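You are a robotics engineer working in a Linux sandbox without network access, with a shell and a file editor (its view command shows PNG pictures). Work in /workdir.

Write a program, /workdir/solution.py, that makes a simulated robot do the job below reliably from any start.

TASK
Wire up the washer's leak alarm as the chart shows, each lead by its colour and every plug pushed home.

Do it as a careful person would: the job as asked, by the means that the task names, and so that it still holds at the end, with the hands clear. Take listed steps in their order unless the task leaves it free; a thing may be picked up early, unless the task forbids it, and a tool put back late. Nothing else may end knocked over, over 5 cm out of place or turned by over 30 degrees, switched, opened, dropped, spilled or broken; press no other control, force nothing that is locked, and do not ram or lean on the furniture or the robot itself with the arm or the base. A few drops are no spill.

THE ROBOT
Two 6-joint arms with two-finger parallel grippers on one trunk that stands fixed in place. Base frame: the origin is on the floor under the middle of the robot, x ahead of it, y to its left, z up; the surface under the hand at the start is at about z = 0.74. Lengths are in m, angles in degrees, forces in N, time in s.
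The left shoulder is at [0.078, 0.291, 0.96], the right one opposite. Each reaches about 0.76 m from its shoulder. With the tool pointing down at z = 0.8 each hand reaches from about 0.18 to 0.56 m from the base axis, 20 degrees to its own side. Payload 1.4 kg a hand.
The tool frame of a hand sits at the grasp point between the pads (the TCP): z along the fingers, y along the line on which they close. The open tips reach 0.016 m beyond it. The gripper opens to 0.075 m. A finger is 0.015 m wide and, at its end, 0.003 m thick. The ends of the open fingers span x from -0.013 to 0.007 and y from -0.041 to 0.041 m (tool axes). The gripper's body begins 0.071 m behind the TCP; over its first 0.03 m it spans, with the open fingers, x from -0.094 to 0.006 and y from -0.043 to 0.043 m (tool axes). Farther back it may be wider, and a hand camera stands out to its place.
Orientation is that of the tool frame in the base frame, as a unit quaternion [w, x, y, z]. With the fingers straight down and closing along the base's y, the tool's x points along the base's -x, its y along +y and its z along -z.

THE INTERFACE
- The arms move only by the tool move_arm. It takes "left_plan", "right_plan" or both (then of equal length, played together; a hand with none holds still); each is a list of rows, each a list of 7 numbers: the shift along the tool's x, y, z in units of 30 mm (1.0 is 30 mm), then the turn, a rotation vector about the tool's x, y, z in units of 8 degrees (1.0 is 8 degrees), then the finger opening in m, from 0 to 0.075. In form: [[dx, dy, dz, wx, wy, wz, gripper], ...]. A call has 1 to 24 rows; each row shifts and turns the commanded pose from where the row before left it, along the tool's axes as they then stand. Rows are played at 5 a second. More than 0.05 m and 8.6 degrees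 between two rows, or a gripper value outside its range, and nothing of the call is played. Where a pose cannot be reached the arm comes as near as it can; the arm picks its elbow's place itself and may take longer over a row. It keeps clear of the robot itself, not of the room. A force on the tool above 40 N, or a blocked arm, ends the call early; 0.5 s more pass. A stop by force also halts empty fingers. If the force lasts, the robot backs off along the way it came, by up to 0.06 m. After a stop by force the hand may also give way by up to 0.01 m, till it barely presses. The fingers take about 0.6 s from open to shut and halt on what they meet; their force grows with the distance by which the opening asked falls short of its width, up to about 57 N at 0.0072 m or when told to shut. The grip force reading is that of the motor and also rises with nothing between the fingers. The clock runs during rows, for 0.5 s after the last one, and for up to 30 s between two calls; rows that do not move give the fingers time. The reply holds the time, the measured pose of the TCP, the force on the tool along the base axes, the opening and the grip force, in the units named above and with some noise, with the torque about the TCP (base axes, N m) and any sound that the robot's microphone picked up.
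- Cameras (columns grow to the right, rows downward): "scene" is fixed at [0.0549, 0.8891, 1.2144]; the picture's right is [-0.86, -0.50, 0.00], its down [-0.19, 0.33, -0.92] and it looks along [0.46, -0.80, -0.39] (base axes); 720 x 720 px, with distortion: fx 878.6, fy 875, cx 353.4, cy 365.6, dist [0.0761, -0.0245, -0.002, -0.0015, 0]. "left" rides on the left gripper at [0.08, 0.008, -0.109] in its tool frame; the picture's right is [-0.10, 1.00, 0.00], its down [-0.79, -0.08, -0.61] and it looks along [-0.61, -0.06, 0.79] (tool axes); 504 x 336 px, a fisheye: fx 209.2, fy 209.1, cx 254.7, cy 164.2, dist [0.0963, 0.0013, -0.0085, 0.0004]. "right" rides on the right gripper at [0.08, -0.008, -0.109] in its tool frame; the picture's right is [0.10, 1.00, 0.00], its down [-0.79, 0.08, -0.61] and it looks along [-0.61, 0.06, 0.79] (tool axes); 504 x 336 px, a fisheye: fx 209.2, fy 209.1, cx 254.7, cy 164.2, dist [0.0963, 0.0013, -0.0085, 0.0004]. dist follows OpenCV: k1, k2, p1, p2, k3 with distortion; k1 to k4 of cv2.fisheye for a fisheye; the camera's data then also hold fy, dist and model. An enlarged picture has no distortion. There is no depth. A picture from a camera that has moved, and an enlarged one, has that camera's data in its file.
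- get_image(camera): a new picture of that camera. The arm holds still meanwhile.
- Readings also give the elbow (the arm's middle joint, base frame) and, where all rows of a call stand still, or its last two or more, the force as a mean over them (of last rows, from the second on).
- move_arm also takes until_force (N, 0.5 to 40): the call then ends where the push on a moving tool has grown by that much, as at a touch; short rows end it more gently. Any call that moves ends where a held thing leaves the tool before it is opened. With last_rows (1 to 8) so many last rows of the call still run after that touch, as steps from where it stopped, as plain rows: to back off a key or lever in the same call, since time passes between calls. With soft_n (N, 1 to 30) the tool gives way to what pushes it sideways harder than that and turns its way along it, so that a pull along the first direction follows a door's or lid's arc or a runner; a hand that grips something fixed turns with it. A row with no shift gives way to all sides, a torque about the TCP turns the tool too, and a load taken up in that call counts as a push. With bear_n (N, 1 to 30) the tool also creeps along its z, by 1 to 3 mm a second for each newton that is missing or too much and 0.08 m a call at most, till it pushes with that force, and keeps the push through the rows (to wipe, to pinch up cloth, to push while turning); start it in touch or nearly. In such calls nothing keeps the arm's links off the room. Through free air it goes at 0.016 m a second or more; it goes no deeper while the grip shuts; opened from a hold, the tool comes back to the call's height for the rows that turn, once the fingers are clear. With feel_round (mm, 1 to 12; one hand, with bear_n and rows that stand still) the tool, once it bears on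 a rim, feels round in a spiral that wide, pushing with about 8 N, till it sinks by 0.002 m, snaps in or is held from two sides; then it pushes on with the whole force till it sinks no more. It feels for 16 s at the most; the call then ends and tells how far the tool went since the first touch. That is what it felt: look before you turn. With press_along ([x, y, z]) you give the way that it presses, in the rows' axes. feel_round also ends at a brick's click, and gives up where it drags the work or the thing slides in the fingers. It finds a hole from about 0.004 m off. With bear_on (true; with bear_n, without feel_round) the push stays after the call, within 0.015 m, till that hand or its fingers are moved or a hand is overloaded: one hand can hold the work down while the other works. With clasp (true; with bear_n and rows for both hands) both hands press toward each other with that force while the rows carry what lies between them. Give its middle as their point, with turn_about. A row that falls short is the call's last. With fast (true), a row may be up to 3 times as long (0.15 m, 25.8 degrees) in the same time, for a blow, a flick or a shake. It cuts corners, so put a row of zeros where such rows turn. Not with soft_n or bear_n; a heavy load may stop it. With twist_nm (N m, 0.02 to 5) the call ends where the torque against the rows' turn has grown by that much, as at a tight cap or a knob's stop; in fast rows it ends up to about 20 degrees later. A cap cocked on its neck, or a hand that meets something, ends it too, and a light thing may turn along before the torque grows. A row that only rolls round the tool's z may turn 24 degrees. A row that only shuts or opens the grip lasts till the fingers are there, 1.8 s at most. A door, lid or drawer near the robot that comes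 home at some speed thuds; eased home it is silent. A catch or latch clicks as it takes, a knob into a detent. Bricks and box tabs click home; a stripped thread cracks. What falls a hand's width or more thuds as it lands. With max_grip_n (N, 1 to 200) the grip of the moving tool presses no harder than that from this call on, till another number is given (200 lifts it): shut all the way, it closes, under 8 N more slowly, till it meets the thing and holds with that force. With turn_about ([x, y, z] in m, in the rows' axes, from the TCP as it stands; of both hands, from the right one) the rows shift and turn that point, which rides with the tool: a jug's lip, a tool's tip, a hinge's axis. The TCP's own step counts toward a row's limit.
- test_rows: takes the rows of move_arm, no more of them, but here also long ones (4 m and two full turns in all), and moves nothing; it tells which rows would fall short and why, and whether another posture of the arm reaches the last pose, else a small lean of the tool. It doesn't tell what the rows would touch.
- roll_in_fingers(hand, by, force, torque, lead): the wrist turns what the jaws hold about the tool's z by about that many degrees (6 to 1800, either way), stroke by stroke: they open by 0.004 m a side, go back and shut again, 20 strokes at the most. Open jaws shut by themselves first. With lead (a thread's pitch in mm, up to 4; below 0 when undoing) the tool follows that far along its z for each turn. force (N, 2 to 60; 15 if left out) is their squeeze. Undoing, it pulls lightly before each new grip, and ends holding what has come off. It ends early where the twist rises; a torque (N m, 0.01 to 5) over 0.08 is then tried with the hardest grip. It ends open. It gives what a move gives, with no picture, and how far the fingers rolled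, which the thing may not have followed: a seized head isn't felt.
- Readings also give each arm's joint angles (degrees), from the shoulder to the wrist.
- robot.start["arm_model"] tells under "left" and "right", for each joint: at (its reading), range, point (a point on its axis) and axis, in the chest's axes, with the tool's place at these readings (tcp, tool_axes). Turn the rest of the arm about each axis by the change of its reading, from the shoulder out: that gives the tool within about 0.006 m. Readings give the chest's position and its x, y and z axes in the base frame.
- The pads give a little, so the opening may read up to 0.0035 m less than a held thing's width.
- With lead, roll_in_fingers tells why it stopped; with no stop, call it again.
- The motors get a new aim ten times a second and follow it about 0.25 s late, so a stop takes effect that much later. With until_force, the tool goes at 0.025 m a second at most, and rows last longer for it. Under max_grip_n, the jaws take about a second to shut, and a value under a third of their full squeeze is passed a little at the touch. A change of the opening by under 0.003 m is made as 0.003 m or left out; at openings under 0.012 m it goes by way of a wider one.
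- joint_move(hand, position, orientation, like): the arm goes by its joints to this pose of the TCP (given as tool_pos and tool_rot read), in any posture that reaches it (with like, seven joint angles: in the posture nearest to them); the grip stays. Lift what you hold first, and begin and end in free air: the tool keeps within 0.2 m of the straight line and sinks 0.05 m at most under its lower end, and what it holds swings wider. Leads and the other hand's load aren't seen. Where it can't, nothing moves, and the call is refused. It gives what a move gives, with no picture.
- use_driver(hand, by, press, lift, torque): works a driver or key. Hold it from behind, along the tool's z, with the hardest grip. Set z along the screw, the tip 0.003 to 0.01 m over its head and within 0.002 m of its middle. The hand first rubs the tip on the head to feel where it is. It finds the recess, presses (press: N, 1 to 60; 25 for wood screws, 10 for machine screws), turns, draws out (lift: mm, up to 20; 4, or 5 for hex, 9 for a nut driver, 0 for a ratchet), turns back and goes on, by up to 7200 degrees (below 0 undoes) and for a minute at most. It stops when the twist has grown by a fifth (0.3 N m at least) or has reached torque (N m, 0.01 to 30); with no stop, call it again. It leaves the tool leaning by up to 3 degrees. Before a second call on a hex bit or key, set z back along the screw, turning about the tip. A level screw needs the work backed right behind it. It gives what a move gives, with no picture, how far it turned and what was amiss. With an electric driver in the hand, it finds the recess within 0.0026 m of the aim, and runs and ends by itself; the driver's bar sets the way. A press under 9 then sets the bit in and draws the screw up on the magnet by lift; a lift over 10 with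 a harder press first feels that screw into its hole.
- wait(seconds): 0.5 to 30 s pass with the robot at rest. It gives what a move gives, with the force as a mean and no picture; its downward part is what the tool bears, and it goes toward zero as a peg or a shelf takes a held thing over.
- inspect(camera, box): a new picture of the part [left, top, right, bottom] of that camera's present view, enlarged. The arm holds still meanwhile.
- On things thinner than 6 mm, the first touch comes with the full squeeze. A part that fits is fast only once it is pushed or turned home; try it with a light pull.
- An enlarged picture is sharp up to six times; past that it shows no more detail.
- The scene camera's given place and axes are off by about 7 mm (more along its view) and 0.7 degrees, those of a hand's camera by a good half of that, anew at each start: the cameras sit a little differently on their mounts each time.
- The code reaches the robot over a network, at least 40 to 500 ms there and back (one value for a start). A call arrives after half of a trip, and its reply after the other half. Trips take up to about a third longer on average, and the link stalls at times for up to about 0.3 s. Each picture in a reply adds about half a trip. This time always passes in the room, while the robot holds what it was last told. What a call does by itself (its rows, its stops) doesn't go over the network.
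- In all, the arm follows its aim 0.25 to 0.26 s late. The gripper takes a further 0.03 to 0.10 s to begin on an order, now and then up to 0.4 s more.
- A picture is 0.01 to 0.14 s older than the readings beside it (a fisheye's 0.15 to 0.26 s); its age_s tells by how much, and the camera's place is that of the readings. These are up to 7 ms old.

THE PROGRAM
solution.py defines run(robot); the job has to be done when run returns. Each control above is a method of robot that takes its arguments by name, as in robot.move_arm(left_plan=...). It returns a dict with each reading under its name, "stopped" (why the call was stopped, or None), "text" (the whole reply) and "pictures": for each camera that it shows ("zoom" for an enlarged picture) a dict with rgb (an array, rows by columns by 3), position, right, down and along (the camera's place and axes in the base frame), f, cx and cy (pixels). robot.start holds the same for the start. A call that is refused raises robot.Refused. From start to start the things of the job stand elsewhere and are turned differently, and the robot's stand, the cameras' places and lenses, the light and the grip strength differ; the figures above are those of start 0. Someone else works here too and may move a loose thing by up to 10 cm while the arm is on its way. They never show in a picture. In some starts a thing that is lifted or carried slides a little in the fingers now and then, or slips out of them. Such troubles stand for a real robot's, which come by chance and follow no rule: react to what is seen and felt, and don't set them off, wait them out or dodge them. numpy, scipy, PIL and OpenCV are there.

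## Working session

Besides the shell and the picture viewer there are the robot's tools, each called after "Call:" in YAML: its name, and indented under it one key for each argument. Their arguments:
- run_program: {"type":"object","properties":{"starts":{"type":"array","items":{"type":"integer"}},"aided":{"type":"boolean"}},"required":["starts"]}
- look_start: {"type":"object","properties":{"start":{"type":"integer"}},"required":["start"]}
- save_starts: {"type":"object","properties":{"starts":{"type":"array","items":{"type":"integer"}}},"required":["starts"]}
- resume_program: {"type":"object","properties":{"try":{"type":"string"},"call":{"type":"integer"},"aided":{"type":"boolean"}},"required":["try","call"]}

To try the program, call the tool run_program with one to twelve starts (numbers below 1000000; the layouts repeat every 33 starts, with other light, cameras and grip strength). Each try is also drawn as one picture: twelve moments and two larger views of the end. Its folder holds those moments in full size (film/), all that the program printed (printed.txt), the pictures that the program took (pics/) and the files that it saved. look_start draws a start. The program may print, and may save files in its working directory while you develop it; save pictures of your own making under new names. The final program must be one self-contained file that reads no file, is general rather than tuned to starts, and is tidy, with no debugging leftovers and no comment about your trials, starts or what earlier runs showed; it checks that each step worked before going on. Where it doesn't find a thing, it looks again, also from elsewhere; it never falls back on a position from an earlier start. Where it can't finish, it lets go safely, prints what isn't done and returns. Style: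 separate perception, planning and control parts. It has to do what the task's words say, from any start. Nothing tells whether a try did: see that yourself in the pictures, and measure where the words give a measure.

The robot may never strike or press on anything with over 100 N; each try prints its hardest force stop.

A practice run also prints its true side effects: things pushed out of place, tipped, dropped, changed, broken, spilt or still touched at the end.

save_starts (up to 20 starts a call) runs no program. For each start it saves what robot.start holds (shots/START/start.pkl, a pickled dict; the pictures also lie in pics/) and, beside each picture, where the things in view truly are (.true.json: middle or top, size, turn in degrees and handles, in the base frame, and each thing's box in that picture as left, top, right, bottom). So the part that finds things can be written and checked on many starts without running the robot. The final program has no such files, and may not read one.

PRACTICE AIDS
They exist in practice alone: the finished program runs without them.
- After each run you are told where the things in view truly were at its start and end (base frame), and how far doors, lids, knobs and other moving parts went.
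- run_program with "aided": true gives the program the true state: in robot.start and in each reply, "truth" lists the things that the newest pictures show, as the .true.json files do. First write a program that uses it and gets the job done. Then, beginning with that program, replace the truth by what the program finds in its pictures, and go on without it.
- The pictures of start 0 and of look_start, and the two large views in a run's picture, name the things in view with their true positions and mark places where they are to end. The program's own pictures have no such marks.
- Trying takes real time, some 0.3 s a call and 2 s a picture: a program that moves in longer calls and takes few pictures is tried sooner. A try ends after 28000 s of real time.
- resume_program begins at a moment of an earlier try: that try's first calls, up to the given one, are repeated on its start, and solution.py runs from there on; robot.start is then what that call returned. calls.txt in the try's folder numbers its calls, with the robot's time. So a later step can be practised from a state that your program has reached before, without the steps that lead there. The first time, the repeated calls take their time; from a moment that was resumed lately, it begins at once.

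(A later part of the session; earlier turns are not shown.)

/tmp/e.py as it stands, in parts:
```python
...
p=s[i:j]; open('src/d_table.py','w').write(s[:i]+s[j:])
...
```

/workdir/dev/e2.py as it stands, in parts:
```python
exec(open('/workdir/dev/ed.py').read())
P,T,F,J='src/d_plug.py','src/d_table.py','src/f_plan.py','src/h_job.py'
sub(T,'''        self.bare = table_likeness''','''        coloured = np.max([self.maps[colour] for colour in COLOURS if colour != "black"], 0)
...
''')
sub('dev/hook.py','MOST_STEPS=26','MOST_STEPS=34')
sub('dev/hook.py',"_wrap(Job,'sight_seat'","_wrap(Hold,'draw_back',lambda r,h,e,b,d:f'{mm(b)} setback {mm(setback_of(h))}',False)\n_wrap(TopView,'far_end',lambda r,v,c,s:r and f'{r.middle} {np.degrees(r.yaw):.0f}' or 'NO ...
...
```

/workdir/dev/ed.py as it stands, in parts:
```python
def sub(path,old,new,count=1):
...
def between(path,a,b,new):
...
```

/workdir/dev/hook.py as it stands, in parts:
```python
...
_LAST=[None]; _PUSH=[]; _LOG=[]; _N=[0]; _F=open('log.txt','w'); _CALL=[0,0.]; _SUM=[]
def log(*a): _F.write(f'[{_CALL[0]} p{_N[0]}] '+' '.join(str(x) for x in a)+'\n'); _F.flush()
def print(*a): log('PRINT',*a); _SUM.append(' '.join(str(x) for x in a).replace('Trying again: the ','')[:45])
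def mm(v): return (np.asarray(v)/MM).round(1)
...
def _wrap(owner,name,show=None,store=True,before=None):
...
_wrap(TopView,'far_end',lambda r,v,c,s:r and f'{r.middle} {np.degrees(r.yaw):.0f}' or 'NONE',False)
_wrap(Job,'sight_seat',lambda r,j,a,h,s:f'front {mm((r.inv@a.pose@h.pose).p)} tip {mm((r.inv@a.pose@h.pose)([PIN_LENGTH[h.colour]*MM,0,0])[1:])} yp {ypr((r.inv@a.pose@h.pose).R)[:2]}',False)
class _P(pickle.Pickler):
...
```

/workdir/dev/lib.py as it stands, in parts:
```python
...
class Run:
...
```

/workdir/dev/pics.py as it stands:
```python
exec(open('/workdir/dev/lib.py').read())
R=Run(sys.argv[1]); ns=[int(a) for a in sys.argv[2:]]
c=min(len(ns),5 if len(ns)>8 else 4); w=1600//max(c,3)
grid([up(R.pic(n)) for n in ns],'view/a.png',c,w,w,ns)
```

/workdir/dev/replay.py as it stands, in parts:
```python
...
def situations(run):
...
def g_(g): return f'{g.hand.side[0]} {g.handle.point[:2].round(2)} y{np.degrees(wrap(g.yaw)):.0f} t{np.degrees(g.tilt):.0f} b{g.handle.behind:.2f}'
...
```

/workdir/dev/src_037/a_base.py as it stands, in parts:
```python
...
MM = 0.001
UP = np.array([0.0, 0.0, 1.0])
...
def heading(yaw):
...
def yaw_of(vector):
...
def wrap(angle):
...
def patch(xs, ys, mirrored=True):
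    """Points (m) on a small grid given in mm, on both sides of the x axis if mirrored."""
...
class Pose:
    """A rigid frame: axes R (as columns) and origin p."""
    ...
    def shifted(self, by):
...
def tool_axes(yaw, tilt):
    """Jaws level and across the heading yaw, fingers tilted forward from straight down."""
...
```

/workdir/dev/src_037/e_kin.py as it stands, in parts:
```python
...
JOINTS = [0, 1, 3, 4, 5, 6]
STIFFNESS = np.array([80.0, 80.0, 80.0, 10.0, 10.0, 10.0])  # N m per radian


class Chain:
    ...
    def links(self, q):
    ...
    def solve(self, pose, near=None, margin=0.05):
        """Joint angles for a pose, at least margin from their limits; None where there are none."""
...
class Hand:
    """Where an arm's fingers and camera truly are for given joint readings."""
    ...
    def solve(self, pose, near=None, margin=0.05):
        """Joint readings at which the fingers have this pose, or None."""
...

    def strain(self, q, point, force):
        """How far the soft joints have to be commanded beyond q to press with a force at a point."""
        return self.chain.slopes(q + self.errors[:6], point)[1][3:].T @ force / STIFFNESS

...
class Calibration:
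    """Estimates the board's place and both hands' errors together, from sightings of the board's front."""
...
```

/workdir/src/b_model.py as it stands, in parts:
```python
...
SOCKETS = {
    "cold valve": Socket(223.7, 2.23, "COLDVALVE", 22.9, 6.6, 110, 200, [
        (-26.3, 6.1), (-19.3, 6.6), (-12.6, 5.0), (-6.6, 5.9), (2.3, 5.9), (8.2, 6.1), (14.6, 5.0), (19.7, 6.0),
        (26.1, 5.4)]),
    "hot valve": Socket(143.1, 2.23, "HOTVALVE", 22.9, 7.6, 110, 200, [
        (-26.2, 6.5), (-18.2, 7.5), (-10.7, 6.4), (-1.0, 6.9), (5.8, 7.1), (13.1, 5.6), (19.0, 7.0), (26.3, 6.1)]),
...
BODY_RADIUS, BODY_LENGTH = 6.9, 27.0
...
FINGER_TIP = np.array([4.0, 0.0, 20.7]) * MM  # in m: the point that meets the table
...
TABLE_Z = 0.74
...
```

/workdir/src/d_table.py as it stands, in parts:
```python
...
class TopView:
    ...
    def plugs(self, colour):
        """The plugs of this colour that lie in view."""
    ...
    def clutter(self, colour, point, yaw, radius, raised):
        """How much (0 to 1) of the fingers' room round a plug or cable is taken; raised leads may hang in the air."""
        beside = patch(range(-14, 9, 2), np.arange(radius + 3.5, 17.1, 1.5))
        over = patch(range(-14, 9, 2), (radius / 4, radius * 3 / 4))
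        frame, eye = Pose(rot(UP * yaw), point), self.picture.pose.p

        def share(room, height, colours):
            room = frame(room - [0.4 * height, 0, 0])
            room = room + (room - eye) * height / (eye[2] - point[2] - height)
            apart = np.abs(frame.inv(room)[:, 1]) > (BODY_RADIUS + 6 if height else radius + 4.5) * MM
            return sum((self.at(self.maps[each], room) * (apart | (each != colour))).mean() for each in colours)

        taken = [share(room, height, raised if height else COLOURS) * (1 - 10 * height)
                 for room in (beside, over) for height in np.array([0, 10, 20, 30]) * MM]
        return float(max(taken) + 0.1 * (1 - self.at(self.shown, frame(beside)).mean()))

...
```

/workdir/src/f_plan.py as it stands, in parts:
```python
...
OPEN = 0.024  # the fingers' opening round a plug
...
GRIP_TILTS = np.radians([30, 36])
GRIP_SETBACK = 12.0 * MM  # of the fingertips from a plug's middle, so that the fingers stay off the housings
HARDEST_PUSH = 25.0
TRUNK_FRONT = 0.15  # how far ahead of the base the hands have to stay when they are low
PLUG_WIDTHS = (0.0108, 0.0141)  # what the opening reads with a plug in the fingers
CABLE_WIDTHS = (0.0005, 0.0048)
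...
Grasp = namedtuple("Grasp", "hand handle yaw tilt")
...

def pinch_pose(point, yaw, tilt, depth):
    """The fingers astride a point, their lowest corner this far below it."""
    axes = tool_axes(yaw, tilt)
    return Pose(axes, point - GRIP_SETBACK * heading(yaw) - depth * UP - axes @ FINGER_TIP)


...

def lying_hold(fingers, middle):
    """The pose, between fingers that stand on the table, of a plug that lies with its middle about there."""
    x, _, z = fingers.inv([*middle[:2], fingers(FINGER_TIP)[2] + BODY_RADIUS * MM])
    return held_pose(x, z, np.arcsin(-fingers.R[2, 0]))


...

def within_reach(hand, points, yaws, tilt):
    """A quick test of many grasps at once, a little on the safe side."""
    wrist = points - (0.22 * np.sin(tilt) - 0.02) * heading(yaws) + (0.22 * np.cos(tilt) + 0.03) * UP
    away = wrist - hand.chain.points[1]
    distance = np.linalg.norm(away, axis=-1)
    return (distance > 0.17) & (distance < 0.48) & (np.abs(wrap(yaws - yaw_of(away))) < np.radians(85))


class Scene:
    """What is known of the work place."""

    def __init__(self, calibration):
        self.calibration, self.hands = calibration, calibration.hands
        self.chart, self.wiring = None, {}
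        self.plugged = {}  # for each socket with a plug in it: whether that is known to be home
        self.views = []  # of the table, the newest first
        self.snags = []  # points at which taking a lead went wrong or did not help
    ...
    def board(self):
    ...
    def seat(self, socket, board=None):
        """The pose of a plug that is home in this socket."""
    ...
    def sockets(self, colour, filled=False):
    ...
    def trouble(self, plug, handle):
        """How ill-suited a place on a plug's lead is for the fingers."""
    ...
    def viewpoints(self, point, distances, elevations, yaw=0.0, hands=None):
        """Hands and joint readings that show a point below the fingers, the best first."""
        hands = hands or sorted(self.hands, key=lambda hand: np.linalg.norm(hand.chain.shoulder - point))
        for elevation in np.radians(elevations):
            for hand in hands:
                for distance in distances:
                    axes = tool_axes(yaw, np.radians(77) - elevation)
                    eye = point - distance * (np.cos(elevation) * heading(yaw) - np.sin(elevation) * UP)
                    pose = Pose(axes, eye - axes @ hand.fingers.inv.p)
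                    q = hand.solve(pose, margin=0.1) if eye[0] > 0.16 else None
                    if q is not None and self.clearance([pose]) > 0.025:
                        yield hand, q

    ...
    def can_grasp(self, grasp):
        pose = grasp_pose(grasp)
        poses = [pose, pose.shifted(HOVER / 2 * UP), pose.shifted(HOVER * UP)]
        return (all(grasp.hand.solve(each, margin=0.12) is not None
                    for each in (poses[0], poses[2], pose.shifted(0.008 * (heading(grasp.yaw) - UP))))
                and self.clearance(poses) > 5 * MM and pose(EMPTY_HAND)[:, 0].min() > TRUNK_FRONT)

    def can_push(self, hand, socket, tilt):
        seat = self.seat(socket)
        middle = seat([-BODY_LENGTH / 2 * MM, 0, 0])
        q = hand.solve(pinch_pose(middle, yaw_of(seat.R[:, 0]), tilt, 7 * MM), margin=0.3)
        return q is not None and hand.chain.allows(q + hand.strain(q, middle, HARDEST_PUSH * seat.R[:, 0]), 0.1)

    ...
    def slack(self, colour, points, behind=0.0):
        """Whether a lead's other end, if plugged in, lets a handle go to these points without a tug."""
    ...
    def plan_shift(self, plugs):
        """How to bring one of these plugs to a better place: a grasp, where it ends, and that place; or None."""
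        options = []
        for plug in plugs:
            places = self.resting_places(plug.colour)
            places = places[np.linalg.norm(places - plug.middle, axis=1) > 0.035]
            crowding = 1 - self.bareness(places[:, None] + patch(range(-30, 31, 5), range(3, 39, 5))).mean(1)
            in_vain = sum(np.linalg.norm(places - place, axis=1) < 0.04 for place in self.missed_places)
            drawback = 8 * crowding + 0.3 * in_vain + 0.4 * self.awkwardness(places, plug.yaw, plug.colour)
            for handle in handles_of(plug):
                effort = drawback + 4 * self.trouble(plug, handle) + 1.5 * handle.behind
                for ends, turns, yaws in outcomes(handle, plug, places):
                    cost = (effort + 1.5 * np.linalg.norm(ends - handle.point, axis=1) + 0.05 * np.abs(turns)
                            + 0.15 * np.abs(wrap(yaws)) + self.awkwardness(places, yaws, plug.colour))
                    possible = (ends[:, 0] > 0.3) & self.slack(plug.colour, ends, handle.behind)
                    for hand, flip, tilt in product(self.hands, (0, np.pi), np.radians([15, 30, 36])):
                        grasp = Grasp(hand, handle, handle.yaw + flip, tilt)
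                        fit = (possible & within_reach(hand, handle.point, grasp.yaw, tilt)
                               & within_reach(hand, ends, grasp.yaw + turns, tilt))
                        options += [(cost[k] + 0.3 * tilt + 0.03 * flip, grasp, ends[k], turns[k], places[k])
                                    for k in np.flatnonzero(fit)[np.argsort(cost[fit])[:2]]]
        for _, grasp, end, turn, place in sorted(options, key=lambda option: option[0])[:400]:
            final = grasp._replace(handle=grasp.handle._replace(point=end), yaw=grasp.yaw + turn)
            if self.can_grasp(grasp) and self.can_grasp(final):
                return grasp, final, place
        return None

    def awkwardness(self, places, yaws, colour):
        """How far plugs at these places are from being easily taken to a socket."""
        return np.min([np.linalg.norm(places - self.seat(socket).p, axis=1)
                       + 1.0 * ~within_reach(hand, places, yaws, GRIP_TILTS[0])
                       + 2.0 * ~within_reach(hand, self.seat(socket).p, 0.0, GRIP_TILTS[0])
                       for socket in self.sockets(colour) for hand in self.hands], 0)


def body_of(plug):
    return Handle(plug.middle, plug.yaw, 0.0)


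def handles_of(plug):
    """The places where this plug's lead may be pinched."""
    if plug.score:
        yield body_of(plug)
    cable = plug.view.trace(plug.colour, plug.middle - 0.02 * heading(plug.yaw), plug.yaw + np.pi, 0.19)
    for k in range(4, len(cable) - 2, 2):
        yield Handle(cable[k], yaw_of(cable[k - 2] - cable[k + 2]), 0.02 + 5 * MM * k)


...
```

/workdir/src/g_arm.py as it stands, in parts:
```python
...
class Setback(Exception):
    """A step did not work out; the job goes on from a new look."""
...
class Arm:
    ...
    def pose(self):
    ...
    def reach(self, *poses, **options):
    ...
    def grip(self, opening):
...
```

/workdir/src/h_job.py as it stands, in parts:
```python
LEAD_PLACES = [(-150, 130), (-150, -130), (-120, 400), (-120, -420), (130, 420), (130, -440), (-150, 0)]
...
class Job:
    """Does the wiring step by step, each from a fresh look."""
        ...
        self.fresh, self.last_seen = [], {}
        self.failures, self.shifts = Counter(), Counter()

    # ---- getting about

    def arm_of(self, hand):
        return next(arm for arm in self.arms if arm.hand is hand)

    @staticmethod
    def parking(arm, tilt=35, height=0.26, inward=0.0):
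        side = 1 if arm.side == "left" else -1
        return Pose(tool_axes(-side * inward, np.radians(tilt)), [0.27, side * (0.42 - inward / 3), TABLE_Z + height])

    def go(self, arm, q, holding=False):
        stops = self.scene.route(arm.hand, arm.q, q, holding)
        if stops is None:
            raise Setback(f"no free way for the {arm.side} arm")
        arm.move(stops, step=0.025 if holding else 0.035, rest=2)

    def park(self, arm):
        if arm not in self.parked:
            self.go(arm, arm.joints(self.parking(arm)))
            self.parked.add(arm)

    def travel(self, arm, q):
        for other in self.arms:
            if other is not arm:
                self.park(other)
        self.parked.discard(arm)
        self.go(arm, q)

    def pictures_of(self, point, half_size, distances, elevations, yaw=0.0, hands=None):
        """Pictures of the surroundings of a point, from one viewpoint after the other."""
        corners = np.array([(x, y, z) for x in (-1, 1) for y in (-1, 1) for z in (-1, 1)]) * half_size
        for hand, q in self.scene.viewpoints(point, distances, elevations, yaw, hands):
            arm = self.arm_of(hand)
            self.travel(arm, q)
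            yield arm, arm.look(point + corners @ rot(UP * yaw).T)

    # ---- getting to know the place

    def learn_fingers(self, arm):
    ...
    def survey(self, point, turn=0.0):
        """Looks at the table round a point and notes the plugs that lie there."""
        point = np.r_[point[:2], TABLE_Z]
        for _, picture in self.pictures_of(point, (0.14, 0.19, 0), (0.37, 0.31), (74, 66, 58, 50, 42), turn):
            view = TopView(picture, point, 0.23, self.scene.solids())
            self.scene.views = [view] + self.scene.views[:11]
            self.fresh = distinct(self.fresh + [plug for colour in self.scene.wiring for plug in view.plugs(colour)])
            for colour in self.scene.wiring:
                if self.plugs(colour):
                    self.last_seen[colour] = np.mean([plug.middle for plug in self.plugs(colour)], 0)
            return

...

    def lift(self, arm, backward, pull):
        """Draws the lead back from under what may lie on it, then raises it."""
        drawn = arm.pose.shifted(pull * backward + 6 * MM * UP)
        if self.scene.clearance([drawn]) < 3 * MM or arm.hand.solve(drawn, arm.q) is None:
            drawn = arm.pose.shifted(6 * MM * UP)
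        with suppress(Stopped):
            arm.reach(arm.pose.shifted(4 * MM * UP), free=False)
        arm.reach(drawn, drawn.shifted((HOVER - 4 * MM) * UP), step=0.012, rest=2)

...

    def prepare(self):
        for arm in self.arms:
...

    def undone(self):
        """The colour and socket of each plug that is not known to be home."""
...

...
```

View /workdir/runs/038_start10/film.png

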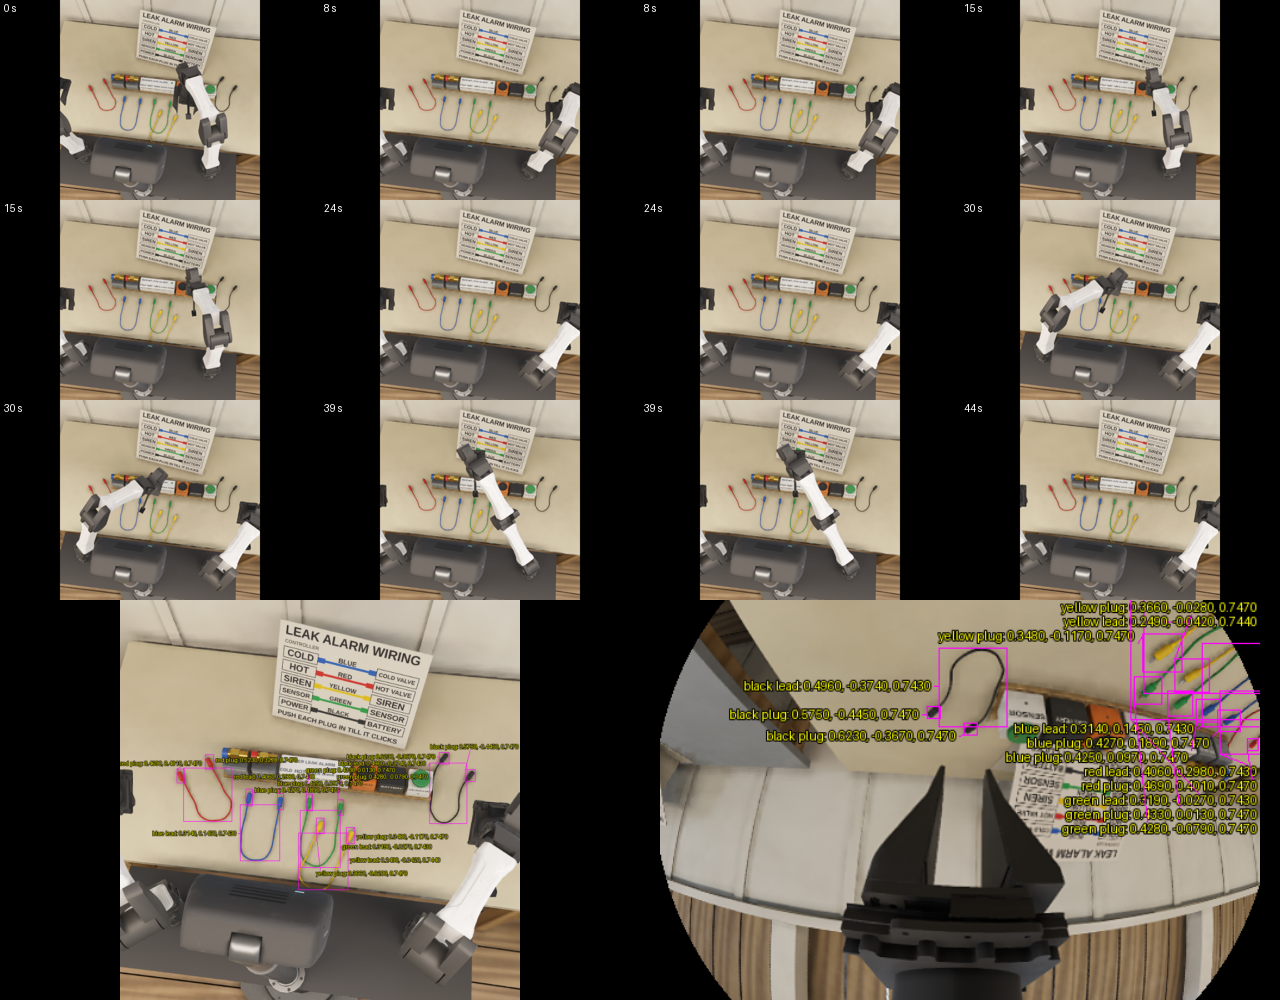

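```bash
cd /workdir; f(){ awk -F'[[ ]' -v a=$2 -v b=$3 '$2>=a && $2<=b' runs/038_start$1/log.txt | grep -vE 'locate_face|fit_held' | cut -c1-${4:-170} | sed -E 's/ +/ /g'; }; f 4 461 472; f 0 340 375 | grep -vE 'sight|TRUE|hold|wiggle'; f 7 495 536; cat > dev/t27.py <<'EOF'
exec(open('/workdir/dev/lib.py').read())
R=Run('038_start10'); H=[Hand(dict(R.start,pictures={s:pickle.load(open('shots/0/start.pkl','rb'))['pictures'][s] for s in('left','right')}),s) for s in('left','right')]
print(np.degrees(H[0].chain.limits).T, H[0].chain.points)
C=Calibration(H,np.array([.485,.056,0])); C.state=R.state; S=Scene(C)
for h,e in zip(H,R.state[4:].reshape(-1,12)): h.errors=e
for y in (0,-.12,.12):
  for h,q in S.viewpoints(S.board([.24,y,.11]),(.5,.44),(32,40)): print(y,h.side,np.degrees(q).round(0),h.pose(q).p)
EOF
python dev/t27.py;  python dev/pics.py 038_start4 189 190 191 115 186 187 188 192
```

```text
[461 p189] survey [0.71 0.43] red 0.707,0.398 -36 s1.41 c0.00; red 0.760,0.473 -32 s1.36 c0.00
[461 p189] shift ===== red left [0.607 0.554] yaw 20 tilt 36 behind 0.180 TO [0.344 0.461] yaw 2 plug [0.52 0.47]
[466 p190] settle [-1.1 -1.9 -0.6] [-0.6 0.3 -0.1]
[470 p191] grip w 0.0 z 17.3 F [-4.3, -1.4, 3.0]
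[470 p191] PRINT Trying again: the fingers did not get a clean hold
[344 p134] settle [ 0.8 -0.7 0.3] [-0.1 -0. 0. ]
[354 p138] settle [0.1 0.4 0.1] [-0.1 -0.1 0. ]
[365 p143] measure_gap -0.3
[367 p144] survey [0.44 0.3 ] red 0.460,0.314 32 s1.39 c0.00
[367 p144] shift ===== red left [0.426 0.294] yaw 29 tilt 30 behind 0.040 TO [0.375 0.211] yaw -1 plug [0.42 0.21]
[371 p145] settle [-0.4 -0.5 -1.1] [ 0. 0.2 -0.1]
[374 p146] grip w 0.0 z 20.9 F [0.4, -0.8, 2.6]
[498 p183] settle [0.6 2.1 3.8] [0.4 0.1 0.3]
[499 p183] TRUE [0.51, 0.078, 0.783] yaw 0.0 tilt 92 [0.774, 0.791]
[499 p184] hold [-18.8 0.2 27.2] -30.5 moved [-0.1 -0. 0.1] setback 9.5 [ 2.4 -0.1]
[500 p185] sight_seat front [-13.3 2.1 4. ] tip [2.1 4. ] yp [0.3 0.1]
[504 p185] settle [-1.4 -1.3 -1.8] [-0.1 0.2 0.2]
[505 p185] TRUE [0.507, 0.075, 0.776] yaw 0.0 tilt 92 [0.768, 0.784]
[505 p186] hold [-18.8 0.1 27.1] -30.5 moved [-0.1 -0. 0.1] setback 9.4 [ 2.3 -0. ]
[506 p187] sight_seat front [-15.6 -0.8 -2.2] tip [-0.8 -2.2] yp [0.2 0.2]
[507 p187] wiggle F 6.0 [] encgap 8.1 w 12.4
[508 p187] TRUE [0.512, 0.083, 0.787] yaw 1.0 tilt 92 [0.779, 0.796]
[508 p188] hold [-18.7 0.2 27.1] -30.5 moved [-0.1 0. 0. ] setback 9.3 [ 2.5 -0.3]
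[509 p189] sight_seat front [-10.9 7. 7.9] tip [7.1 7.9] yp [ 0.9 -0.2]
[514 p189] settle [2.1 2.5 8.1] [ 0.4 -0.4 -0.1]
[515 p189] TRUE [0.512, 0.078, 0.788] yaw 0.0 tilt 93 [0.78, 0.796]
[515 p190] hold [-18.6 0.2 27. ] -30.5 moved [-0.1 0. 0. ] setback 9.2 [ 1.6 -0.6]
[516 p191] sight_seat front [-10.9 2.5 9.8] tip [2.5 9.9] yp [-0.3 -0.5]
[520 p191] settle [1.7 1.5 1.9] [ 0.3 -0.4 0.2]
[521 p191] TRUE [0.511, 0.077, 0.779] yaw 0.0 tilt 93 [0.771, 0.788]
[521 p192] hold [-18.6 0.1 26.8] -30.5 moved [-0.1 -0. 0.2] setback 9.1 [ 2.2 -0.5]
[522 p193] sight_seat front [-12.2 1.8 1.3] tip [1.8 1.4] yp [ 0.2 -0.3]
[524 p193] settle [0.5 0.1 0.4] [-0.2 0. -0. ]
[525 p193] TRUE [0.509, 0.076, 0.779] yaw 0.0 tilt 92 [0.771, 0.787]
[525 p194] hold [-18.6 0.1 26.7] -30.5 moved [-0.1 -0. 0. ] setback 9.0 [ 2. -0.1]
[526 p195] sight_seat front [-13.7 -0.4 0.9] tip [-0.3 0.9] yp [ 0. -0.]
[526 p195] PRINT Trying again: a place is out of the right arm's reach
[532 p196] survey [ 0.43 -0.18] bla 0.454,-0.162 -40 s1.31 c0.00
[534 p197] survey [ 0.43 -0.26] 
[534 p197] connect ===== black -> controller power left [ 0.454 -0.162] yaw -40 tilt 30 behind 0.000
[[-148.  -88.    2.  -88.    2. -118.]
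 [ 173.  118.  175.   88.  178.  118.]] [[0.0599 0.3001 0.919 ]
 [0.0772 0.3101 0.9599]
 [0.0998 0.3231 1.2226]
 [0.3163 0.4479 1.2568]
 [0.3507 0.4677 1.1829]
 [0.3162 0.4488 1.1475]]
0 left [ 5. -9. 83. 60. 94.  7.] [0.3802 0.2737 1.1406]
0 left [ 4. -2. 84. 51. 94.  6.] [0.4311 0.2737 1.1088]
0 left [ 3. 20. 46. 76. 92.  6.] [0.4645 0.2737 1.1441]
-0.12 left [ 30.  -0.  74.  65. 111.  26.] [0.3778 0.1537 1.1406]
-0.12 left [ 25.   6.  76.  56. 108.  23.] [0.4287 0.1537 1.1088]
0.12 left [-22.  -6.  80.  61.  76. -12.] [0.3826 0.3937 1.1406]
0.12 left [-19.   2.  81.  53.  78. -10.] [0.4335 0.3937 1.1088]
0.12 left [-16.  24.  39.  79.  81.  -9.] [0.4669 0.3937 1.1441]
```

View /workdir/view/a.png

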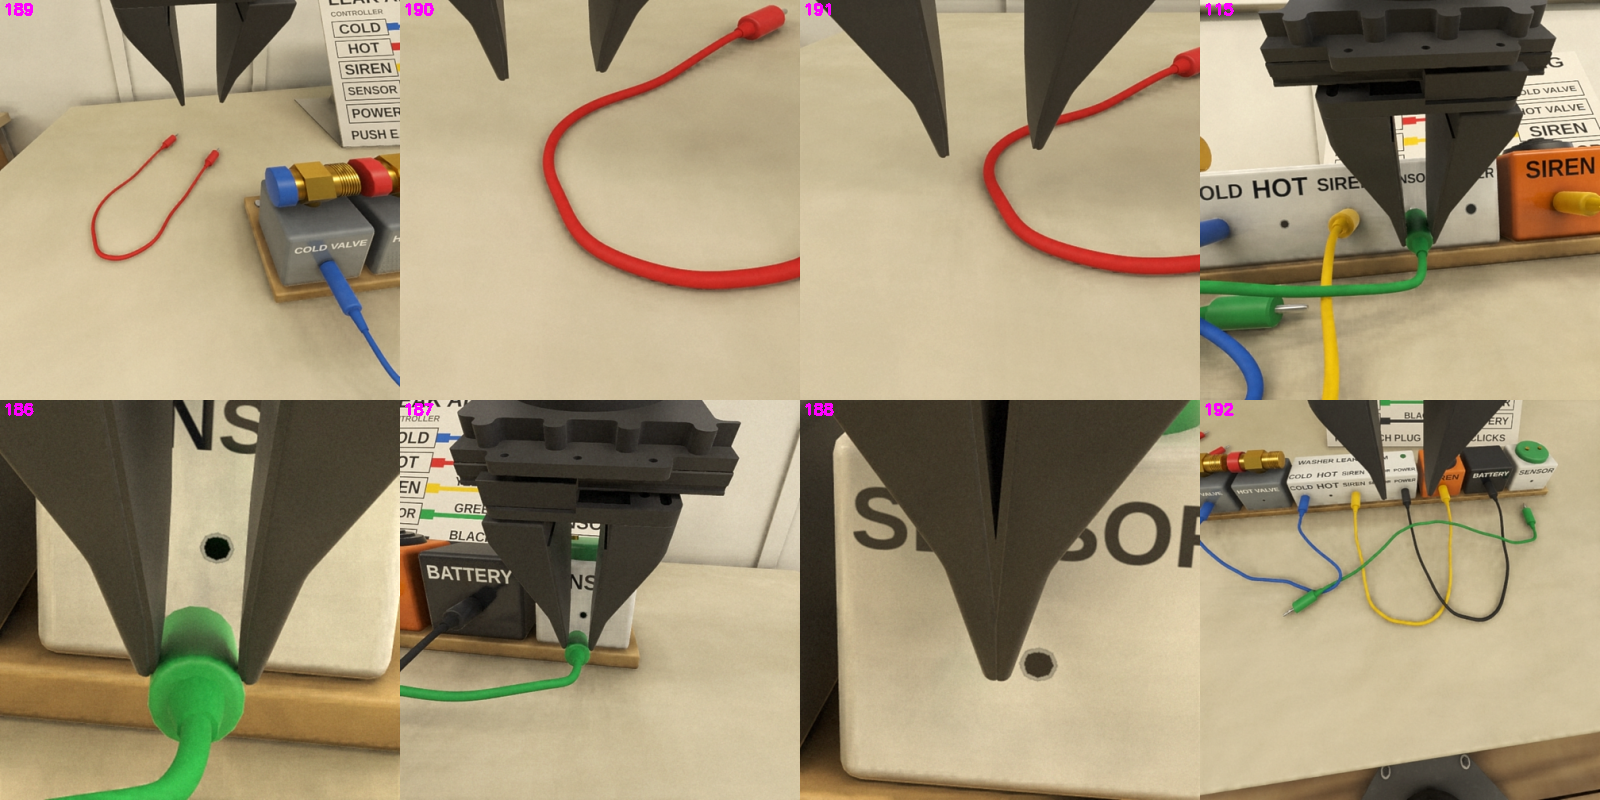

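```bash
cd /workdir; cat > dev/t27.py <<'EOF'
exec(open('/workdir/dev/lib.py').read())
R=Run('038_start10'); print(R.state[:4], np.degrees(R.state[4:10]),np.degrees(R.state[16:22]))
st=pickle.load(open('shots/0/start.pkl','rb'))
H=[Hand(st,s) for s in('left','right')]
def stretch(h,q): p=h.chain.links(q)[2]; return np.linalg.norm(p[3]-p[1])
print([ (a,round(stretch(H[0],np.radians([0,0,a,0,90,0])),3)) for a in (2,10,20,30,40,50,60,80)])
for bx in (.485,.535):
  for by in (.056,.106,.156):
    S=Scene(Calibration(H,np.array([bx,by,0]))); out=[]
    for s in SOCKETS:
      o=[]
      for h in H:
        q=h.solve(pinch_pose(S.seat(s)([-.0135,0,0]),0.,GRIP_TILTS[0],.007),margin=0)
        o.append('--' if q is None else f'{np.degrees(q[2]):.0f}'+'*'*(not S.can_push(h,s,GRIP_TILTS[0])))
      out.append(s[-5:]+':'+'/'.join(o))
    print(bx,by,' '.join(out))
EOF
python dev/t27.py; cat runs/038_start10/calls.txt | tail -8; python dev/pics.py 038_start10 3 4 5 6 7
```

```text
[ 0.4605  0.0014  0.778  -0.0201] [ 1.7525 -0.1433  1.7089  1.1555  0.8138 -1.4068] [-1.5442  0.9777  2.6381  4.6532 -1.1465 -1.3557]
[(2, np.float64(0.514)), (10, np.float64(0.516)), (20, np.float64(0.515)), (30, np.float64(0.511)), (40, np.float64(0.503)), (50, np.float64(0.491)), (60, np.float64(0.475)), (80, np.float64(0.432))]
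0.485 0.056 valve:122/-- valve:118/--  cold:112/-- r hot:106/52 siren:99/69 ensor:90/81 power:79/91 siren:57/104 ttery:--/115 ensor:--/121
0.485 0.106 valve:122/-- valve:121/--  cold:117/-- r hot:113/-- siren:107/46 ensor:100/65 power:92/78 siren:75/94 ttery:40/109 ensor:--/118
0.485 0.156 valve:120/-- valve:122/--  cold:121/-- r hot:118/-- siren:114/-- ensor:109/39 power:102/61 siren:89/82 ttery:66/100 ensor:--/113
0.535 0.056 valve:108/-- valve:104/--  cold:98/-- r hot:92/-- siren:84/49 ensor:75/65 power:63/76 siren:25/90 ttery:--/101 ensor:--/107
0.535 0.106 valve:108/-- valve:107/--  cold:103/-- r hot:99/-- siren:93/-- ensor:86/43 power:77/61 siren:58/80 ttery:--/95 ensor:--/104
0.535 0.156 valve:106/-- valve:108/--  cold:107/-- r hot:104/-- siren:100/-- ensor:95/-- power:88/36 siren:74/66 ttery:44/86 ensor:--/99
12 23.9 s move_arm
13 27.0 s move_arm
14 27.3 s inspect
15 29.9 s move_arm
16 30.2 s inspect
17 34.5 s move_arm
18 39.2 s move_arm
19 43.5 s move_arm
```

View /workdir/view/a.png

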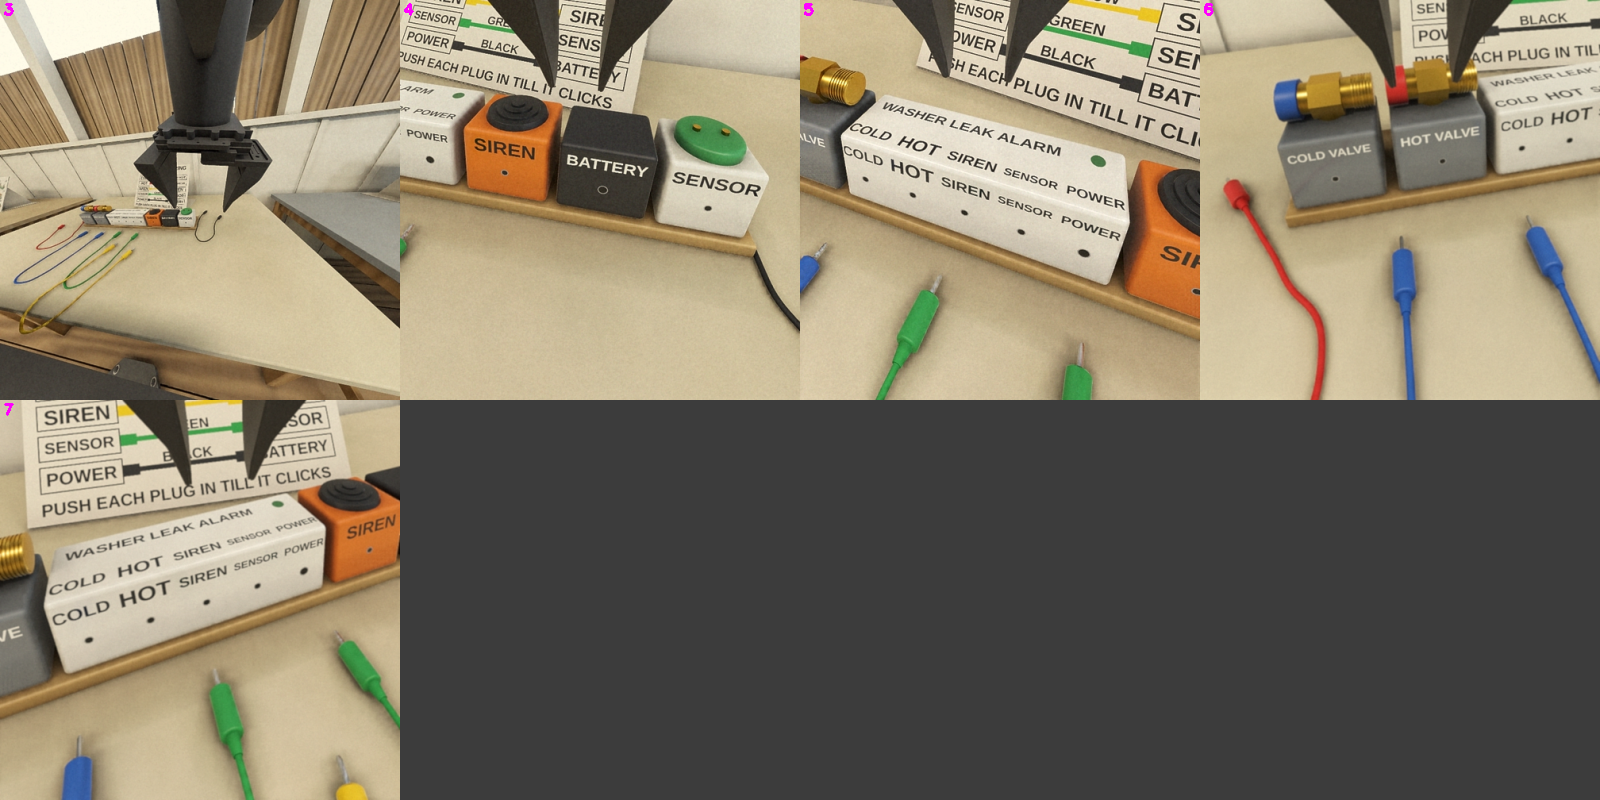

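```bash
cd /workdir; cat > dev/e3.py <<'EOF'
exec(open('/workdir/dev/ed.py').read())
P,T,K,F,J='src/d_plug.py','src/d_table.py','src/e_kin.py','src/f_plan.py','src/h_job.py'
sub(K,'''# N m per radian
''','''# N m per radian
ELBOW = 2
''')
sub(K,'''    def strain(self, q, point, force):''','''    def posture(self, pose, margin, least_bend):
        """Like solve, but with the elbow bent by at least so many degrees: a stretched arm steers badly."""
        q = self.solve(pose, margin=margin)
        return q if q is not None and np.degrees(q[ELBOW]) > least_bend else None

    def strain(self, q, point, force):''')
sub(F,'q = hand.solve(pose, margin=0.1) if eye','q = hand.posture(pose, 0.1, 48) if eye')
sub(F,'all(grasp.hand.solve(each, margin=0.12) is not None','all(grasp.hand.posture(each, 0.12, 27) is not None')
sub(F,'q = hand.solve(pinch_pose(middle, yaw_of(seat.R[:, 0]), tilt, 7 * MM), margin=0.3)','q = hand.posture(pinch_pose(middle, yaw_of(seat.R[:, 0]), tilt), 0.3, 55)')
between(F,'def pinch_pose(','def lying_hold(','''def pinch_pose(point, yaw, tilt, setback=GRIP_SETBACK):
    """The fingers astride a point, their lowest corner a plug's radius below it and set back from it."""
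    axes = tool_axes(yaw, tilt)
    return Pose(axes, point - setback * heading(yaw) - BODY_RADIUS * MM * UP - axes @ FINGER_TIP)


def grasp_pose(grasp):
    return pinch_pose(grasp.handle.point, grasp.yaw, grasp.tilt, 2 * MM if grasp.handle.behind else GRIP_SETBACK)


''')
between(F,'def within_reach(','class Scene','''def stretch(hand, points, yaws, tilt):
    """Roughly how far the wrist is from the shoulder in many grasps at once; endless where the arm cannot be so."""
    wrist = points - (0.22 * np.sin(tilt) - 0.02) * heading(yaws) + (0.22 * np.cos(tilt) + 0.03) * UP
    away = wrist - hand.chain.points[1]
    distance = np.linalg.norm(away, axis=-1)
    possible = (distance > 0.17) & (distance < 0.525) & (np.abs(wrap(yaws - yaw_of(away))) < np.radians(85))
    return np.where(possible, distance, np.inf)


''')
sub(F,'HARDEST_PUSH = 25.0\n','HARDEST_PUSH = 25.0\nEASY_STRETCH = 0.47\n')
between(F,'                    possible = (ends','    def awkwardness(','''                    cost[(ends[:, 0] < 0.3) | ~self.slack(plug.colour, ends, handle.behind)] = np.inf
                    for grasp, effort in self.grasps_of(handle):
                        total = np.where(stretch(grasp.hand, ends, grasp.yaw + turns, grasp.tilt) < EASY_STRETCH,
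                                         cost + effort, np.inf)
                        best = total.argmin()
                        options.append((total[best], grasp, ends[best], turns[best], places[best]))
        for cost, grasp, end, turn, place in sorted(options, key=lambda option: option[0])[:400]:
            final = grasp._replace(handle=grasp.handle._replace(point=end), yaw=grasp.yaw + turn)
            if cost < np.inf and self.can_grasp(grasp) and self.can_grasp(final):
                return grasp, final, place
        return None

    def grasps_of(self, handle):
        """Ways to pinch a handle, each with what it costs. A cable may also run slantwise between the fingers."""
        turns = [(0.0, 0.0), (np.pi, 0.1)] + [(turn, 0.5) for turn in (-0.7, 0.7, -2.45, 2.45) if handle.behind]
        for hand, (turn, cost), tilt in product(self.hands, turns, np.radians([15, 30, 37])):
            needed = stretch(hand, handle.point, handle.yaw + turn, tilt)
            if needed < np.inf:
                yield Grasp(hand, handle, handle.yaw + turn, tilt), cost + 0.3 * tilt + 25 * max(needed - EASY_STRETCH, 0)

''')
between(F,'    def awkwardness(','def body_of(','''    def awkwardness(self, places, yaws, goals):
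        """How far plugs at these places are from being easily taken, by one of the goals' hands, to its socket."""
        return np.min([np.linalg.norm(places - goal, axis=1) + (stretch(hand, places, yaws, GRIP_TILTS[0]) > 0.48)
                       for hand, goal in goals] + [np.full(len(places), 9.0)], 0)


''')
sub(F,'''            crowding = 1 -''','''            goals = [(hand, self.seat(socket).p) for hand, socket in product(self.hands, self.sockets(plug.colour))
                     if self.can_push(hand, socket, GRIP_TILTS[0])]
            crowding = 1 -''')
sub(F,'self.awkwardness(places, plug.yaw, plug.colour)','self.awkwardness(places, plug.yaw, goals)')
sub(F,'self.awkwardness(places, yaws, plug.colour))','self.awkwardness(places, yaws, goals))')
sub(F,'''                effort = drawback + 4 * self.trouble(plug, handle) + 1.5 * handle.behind
''','''                base, grasps = drawback + 4 * self.trouble(plug, handle) + 1.5 * handle.behind, list(self.grasps_of(handle))
''')
sub(F,'cost = (effort + 1.5 *','cost = (base + 1.5 *')
sub(F,'for grasp, effort in self.grasps_of(handle):','for grasp, effort in grasps:')
sub(F,'plug.yaw + np.pi, 0.19)','plug.yaw + np.pi, 0.23)')
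sub(T,'''        beside = patch(range(-14, 9, 2), np.arange(radius + 3.5, 17.1, 1.5))
        over = patch(range(-14, 9, 2), (radius / 4, radius * 3 / 4))
''','''        along = np.arange(-2 * radius, 8.5, 2)
        beside, over = patch(along, np.arange(radius + 3.5, 17.1, 1.5)), patch(along, (radius / 4, radius * 3 / 4))
''')
sub(J,'''            self.travel(arm, q)
            yield arm''','''            try:
                self.travel(arm, q)
            except Setback:
                continue
            yield arm''')
sub(J,'(0.37, 0.31), (74, 66, 58, 50, 42), turn)','(0.37, 0.31), (74, 66, 58, 50, 42, 35), turn)')
between(J,'    @staticmethod\n    def touch_down','    def lift(','''    @staticmethod
    def touch_down(arm, pose):
        """Lowers the fingers through this pose until their tips stand on the table."""
        for depth in np.array([2, 6, 10, 14]) * MM:
            before = arm.pose.p[2]
            arm.reach(pose.shifted(-depth * UP), step=0.007, rest=1, free=False)
            lag = arm.pose.p[2] - pose.p[2] + depth
            if lag > 6 * MM or (lag > 2.5 * MM and before - arm.pose.p[2] < 2 * MM):
                break
        if arm.pose.p[2] > pose.p[2] + 8 * MM:
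            raise Setback("the fingers came down on something")

    @staticmethod
    def pinch(arm, handle):
        """Shuts the fingers; if they slide over a cable, once more from lower down."""
        arm.grip(0.0)
        least, most = CABLE_WIDTHS if handle.behind else PLUG_WIDTHS
        if handle.behind and arm.width < least:
            arm.grip(OPEN)
            arm.reach(arm.pose.shifted(-8 * MM * UP), step=0.005, rest=1, free=False)
            arm.grip(0.0)
        if not least < arm.width < most:
            raise Setback("the fingers did not get a clean hold")

''')
between(J,'    def prepare(self):','    def undone(','''    def learn_hands(self):
        for arm in self.arms:
            self.learn_fingers(arm)
            arm.opening = OPEN

    def look_round(self):
        for x, y in LEAD_PLACES[:2]:
            self.survey(self.scene.board([x * MM, y * MM, 0]))

    def prepare(self):
        for stage in (self.learn_hands, self.find_board, self.calibrate, self.study_chart, self.look_round):
            for tries_left in (2, 1, 0):
                try:
                    stage()
                    break
                except Setback as setback:
                    if not tries_left:
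                        raise
                    print(f"Trying again: {setback}")

''')
sub('dev/hook.py',"_wrap(Job,'sight_seat'",'''_td=Job.touch_down
def _td2(arm,pose):
    r=arm.reach; z=[]
    def r2(p,**k): r(p,**k); z.append(f'{mm(p.p[2]-pose.p[2]):.0f}:{mm(arm.pose.p[2]-pose.p[2])}/{_LAST[0][arm.side+"_wrist_force"][2]}')
    arm.reach=r2
    try: _td(arm,pose)
    finally: del arm.reach; log('  touch',*z,'fwd',mm((arm.pose.p-pose.p)@np.cross(pose.R[:,1],UP)))
Job.touch_down=staticmethod(_td2)
_wrap(Job,'sight_seat\'''')
EOF
python dev/e3.py && dev/build.sh dev/hook.py; cat > dev/t28.py <<'EOF'
import sys; sys.argv[0]='x'
exec(open('/workdir/dev/replay.py').read())
for run in ('038_start4','038_start7','038_start8','038_start0'):
  k=0
  for c,t,J,colour in situations(run):
    if t.startswith('conn') or k>5: continue
    k+=1; t0=time.time(); sh=J.scene.plan_shift(J.plugs(colour))
    print(run[-1],c,colour,t[12:80],'|',sh and f'{g_(sh[0])} hy{np.degrees(wrap(sh[0].handle.yaw)):.0f} elbow {np.degrees(sh[0].hand.solve(grasp_pose(sh[0]))[2]):.0f} > {g_(sh[1])} {sh[2][:2].round(2)}',f'{time.time()-t0:.1f}s')
S=J.scene
for p in [S.board([x*MM,y*MM,0]) for x,y in LEAD_PLACES]+[np.array([.74,.5,0]),np.array([.74,-.4,0]),np.array([.8,.5,0])]:
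    p[2]=TABLE_Z; print(p[:2].round(2),[next((h.side[0]+str(int(np.degrees(q[2]))) for h,q in S.viewpoints(p,(.37,.31),(e,))),'-') for e in (74,66,58,50,42,35)])
EOF
python dev/t28.py
```

```text
2212 solution.py
4 287 black  again: the red lead cannot be taken | None 0.0s
4 461 red red left [0.607 0.554] yaw 20 tilt 36 behind 0.180 TO [0.344 0.461]  | l [0.6  0.55] y27 t37 b0.19 hy27 elbow 65 > l [0.33 0.46] y2 t37 b0.19 [0.52 0.47] 0.1s
4 477 green green left [ 0.447 -0.157] yaw -62 tilt 36 behind 0.040 TO [ 0.335 - | r [ 0.48 -0.17] y-4 t30 b0.00 hy-4 elbow 111 > r [ 0.33 -0.12] y-4 t30 b0.00 [ 0.33 -0.12] 0.2s
4 550 green green left [0.369 0.121] yaw -36 tilt 15 behind 0.000 TO [ 0.31  -0. | l [0.37 0.12] y-36 t15 b0.00 hy144 elbow 118 > l [ 0.31 -0.12] y-126 t15 b0.00 [ 0.31 -0.12] 0.1s
4 567 green green left [ 0.32  -0.106] yaw -72 tilt 15 behind 0.000 TO [ 0.329 - | l [ 0.32 -0.11] y-72 t15 b0.00 hy108 elbow 76 > l [ 0.33 -0.06] y-132 t15 b0.00 [ 0.33 -0.06] 0.1s
4 641 red  again: the red lead cannot be taken | l [0.6  0.55] y21 t37 b0.19 hy21 elbow 63 > l [0.35 0.46] y1 t37 b0.19 [0.54 0.47] 0.1s
7 272 green green right [0.393 0.013] yaw 43 tilt 15 behind 0.050 TO  [0.415 0.0 | l [0.43 0.05] y44 t15 b0.00 hy44 elbow 83 > l [0.45 0.1 ] y14 t15 b0.00 [0.45 0.1 ] 0.1s
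7 342 red red left [0.566 0.515] yaw -5 tilt 30 behind 0.150 TO [0.331 0.555]  | l [0.57 0.52] y-5 t30 b0.15 hy-5 elbow 68 > l [0.33 0.55] y-12 t30 b0.15 [0.48 0.52] 0.1s
7 452 black black right [ 0.586 -0.243] yaw 18 tilt 15 behind 0.110 TO  [ 0.351  | r [ 0.58 -0.25] y20 t15 b0.12 hy20 elbow 53 > r [ 0.34 -0.19] y-5 t15 b0.12 [ 0.46 -0.2 ] 0.2s
7 593 black black left [0.407 0.115] yaw -34 tilt 15 behind 0.040 TO [ 0.37  -0. | l [0.41 0.11] y-34 t15 b0.04 hy-34 elbow 105 > l [ 0.37 -0.09] y-34 t15 b0.04 [ 0.4  -0.12] 0.1s
7 617 black black right [ 0.376 -0.025] yaw 9 tilt 15 behind 0.040 TO  [ 0.305 - | r [ 0.38 -0.03] y9 t15 b0.04 hy9 elbow 96 > r [ 0.31 -0.  ] y39 t15 b0.04 [0.34 0.02] 0.0s
8 191 blue blue left [0.354 0.191] yaw -54 tilt 15 behind 0.050 TO [0.392 0.234 | l [0.35 0.19] y-54 t15 b0.05 hy-54 elbow 127 > l [0.39 0.23] y-24 t15 b0.05 [0.44 0.22] 0.1s
8 471 red red left [0.529 0.513] yaw 7 tilt 15 behind 0.140 TO [0.419 0.602] y | l [0.53 0.51] y7 t15 b0.14 hy7 elbow 56 > l [0.42 0.6 ] y-18 t15 b0.14 [0.55 0.56] 0.1s
0 367 red red left [0.426 0.294] yaw 29 tilt 30 behind 0.040 TO [0.375 0.211]  | l [0.46 0.31] y32 t37 b0.00 hy32 elbow 129 > l [0.42 0.21] y2 t37 b0.00 [0.42 0.21] 0.1s
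0 379 red red left [0.431 0.291] yaw 29 tilt 30 behind 0.040 TO [0.375 0.211]  | l [0.43 0.29] y29 t37 b0.04 hy29 elbow 134 > l [0.38 0.21] y-1 t37 b0.04 [0.42 0.21] 0.1s
[0.35 0.18] ['l93', 'l100', 'l120', '-', '-', '-']
[ 0.35 -0.08] ['r80', 'r88', 'r108', '-', '-', '-']
[0.38 0.45] ['l85', 'l95', 'l111', 'l129', '-', '-']
[ 0.38 -0.37] ['r85', 'r103', 'r118', 'r136', '-', '-']
[0.63 0.47] ['-', '-', '-', 'l68', 'l94', 'l112']
[ 0.63 -0.39] ['-', '-', '-', 'r78', 'r102', 'r120']
[0.35 0.05] ['l69', 'l78', 'l98', '-', '-', '-']
[0.74 0.5 ] ['-', '-', '-', '-', '-', 'l77']
[ 0.74 -0.4 ] ['-', '-', '-', '-', 'r63', 'r89']
[0.8 0.5] ['-', '-', '-', '-', '-', 'l51']
```

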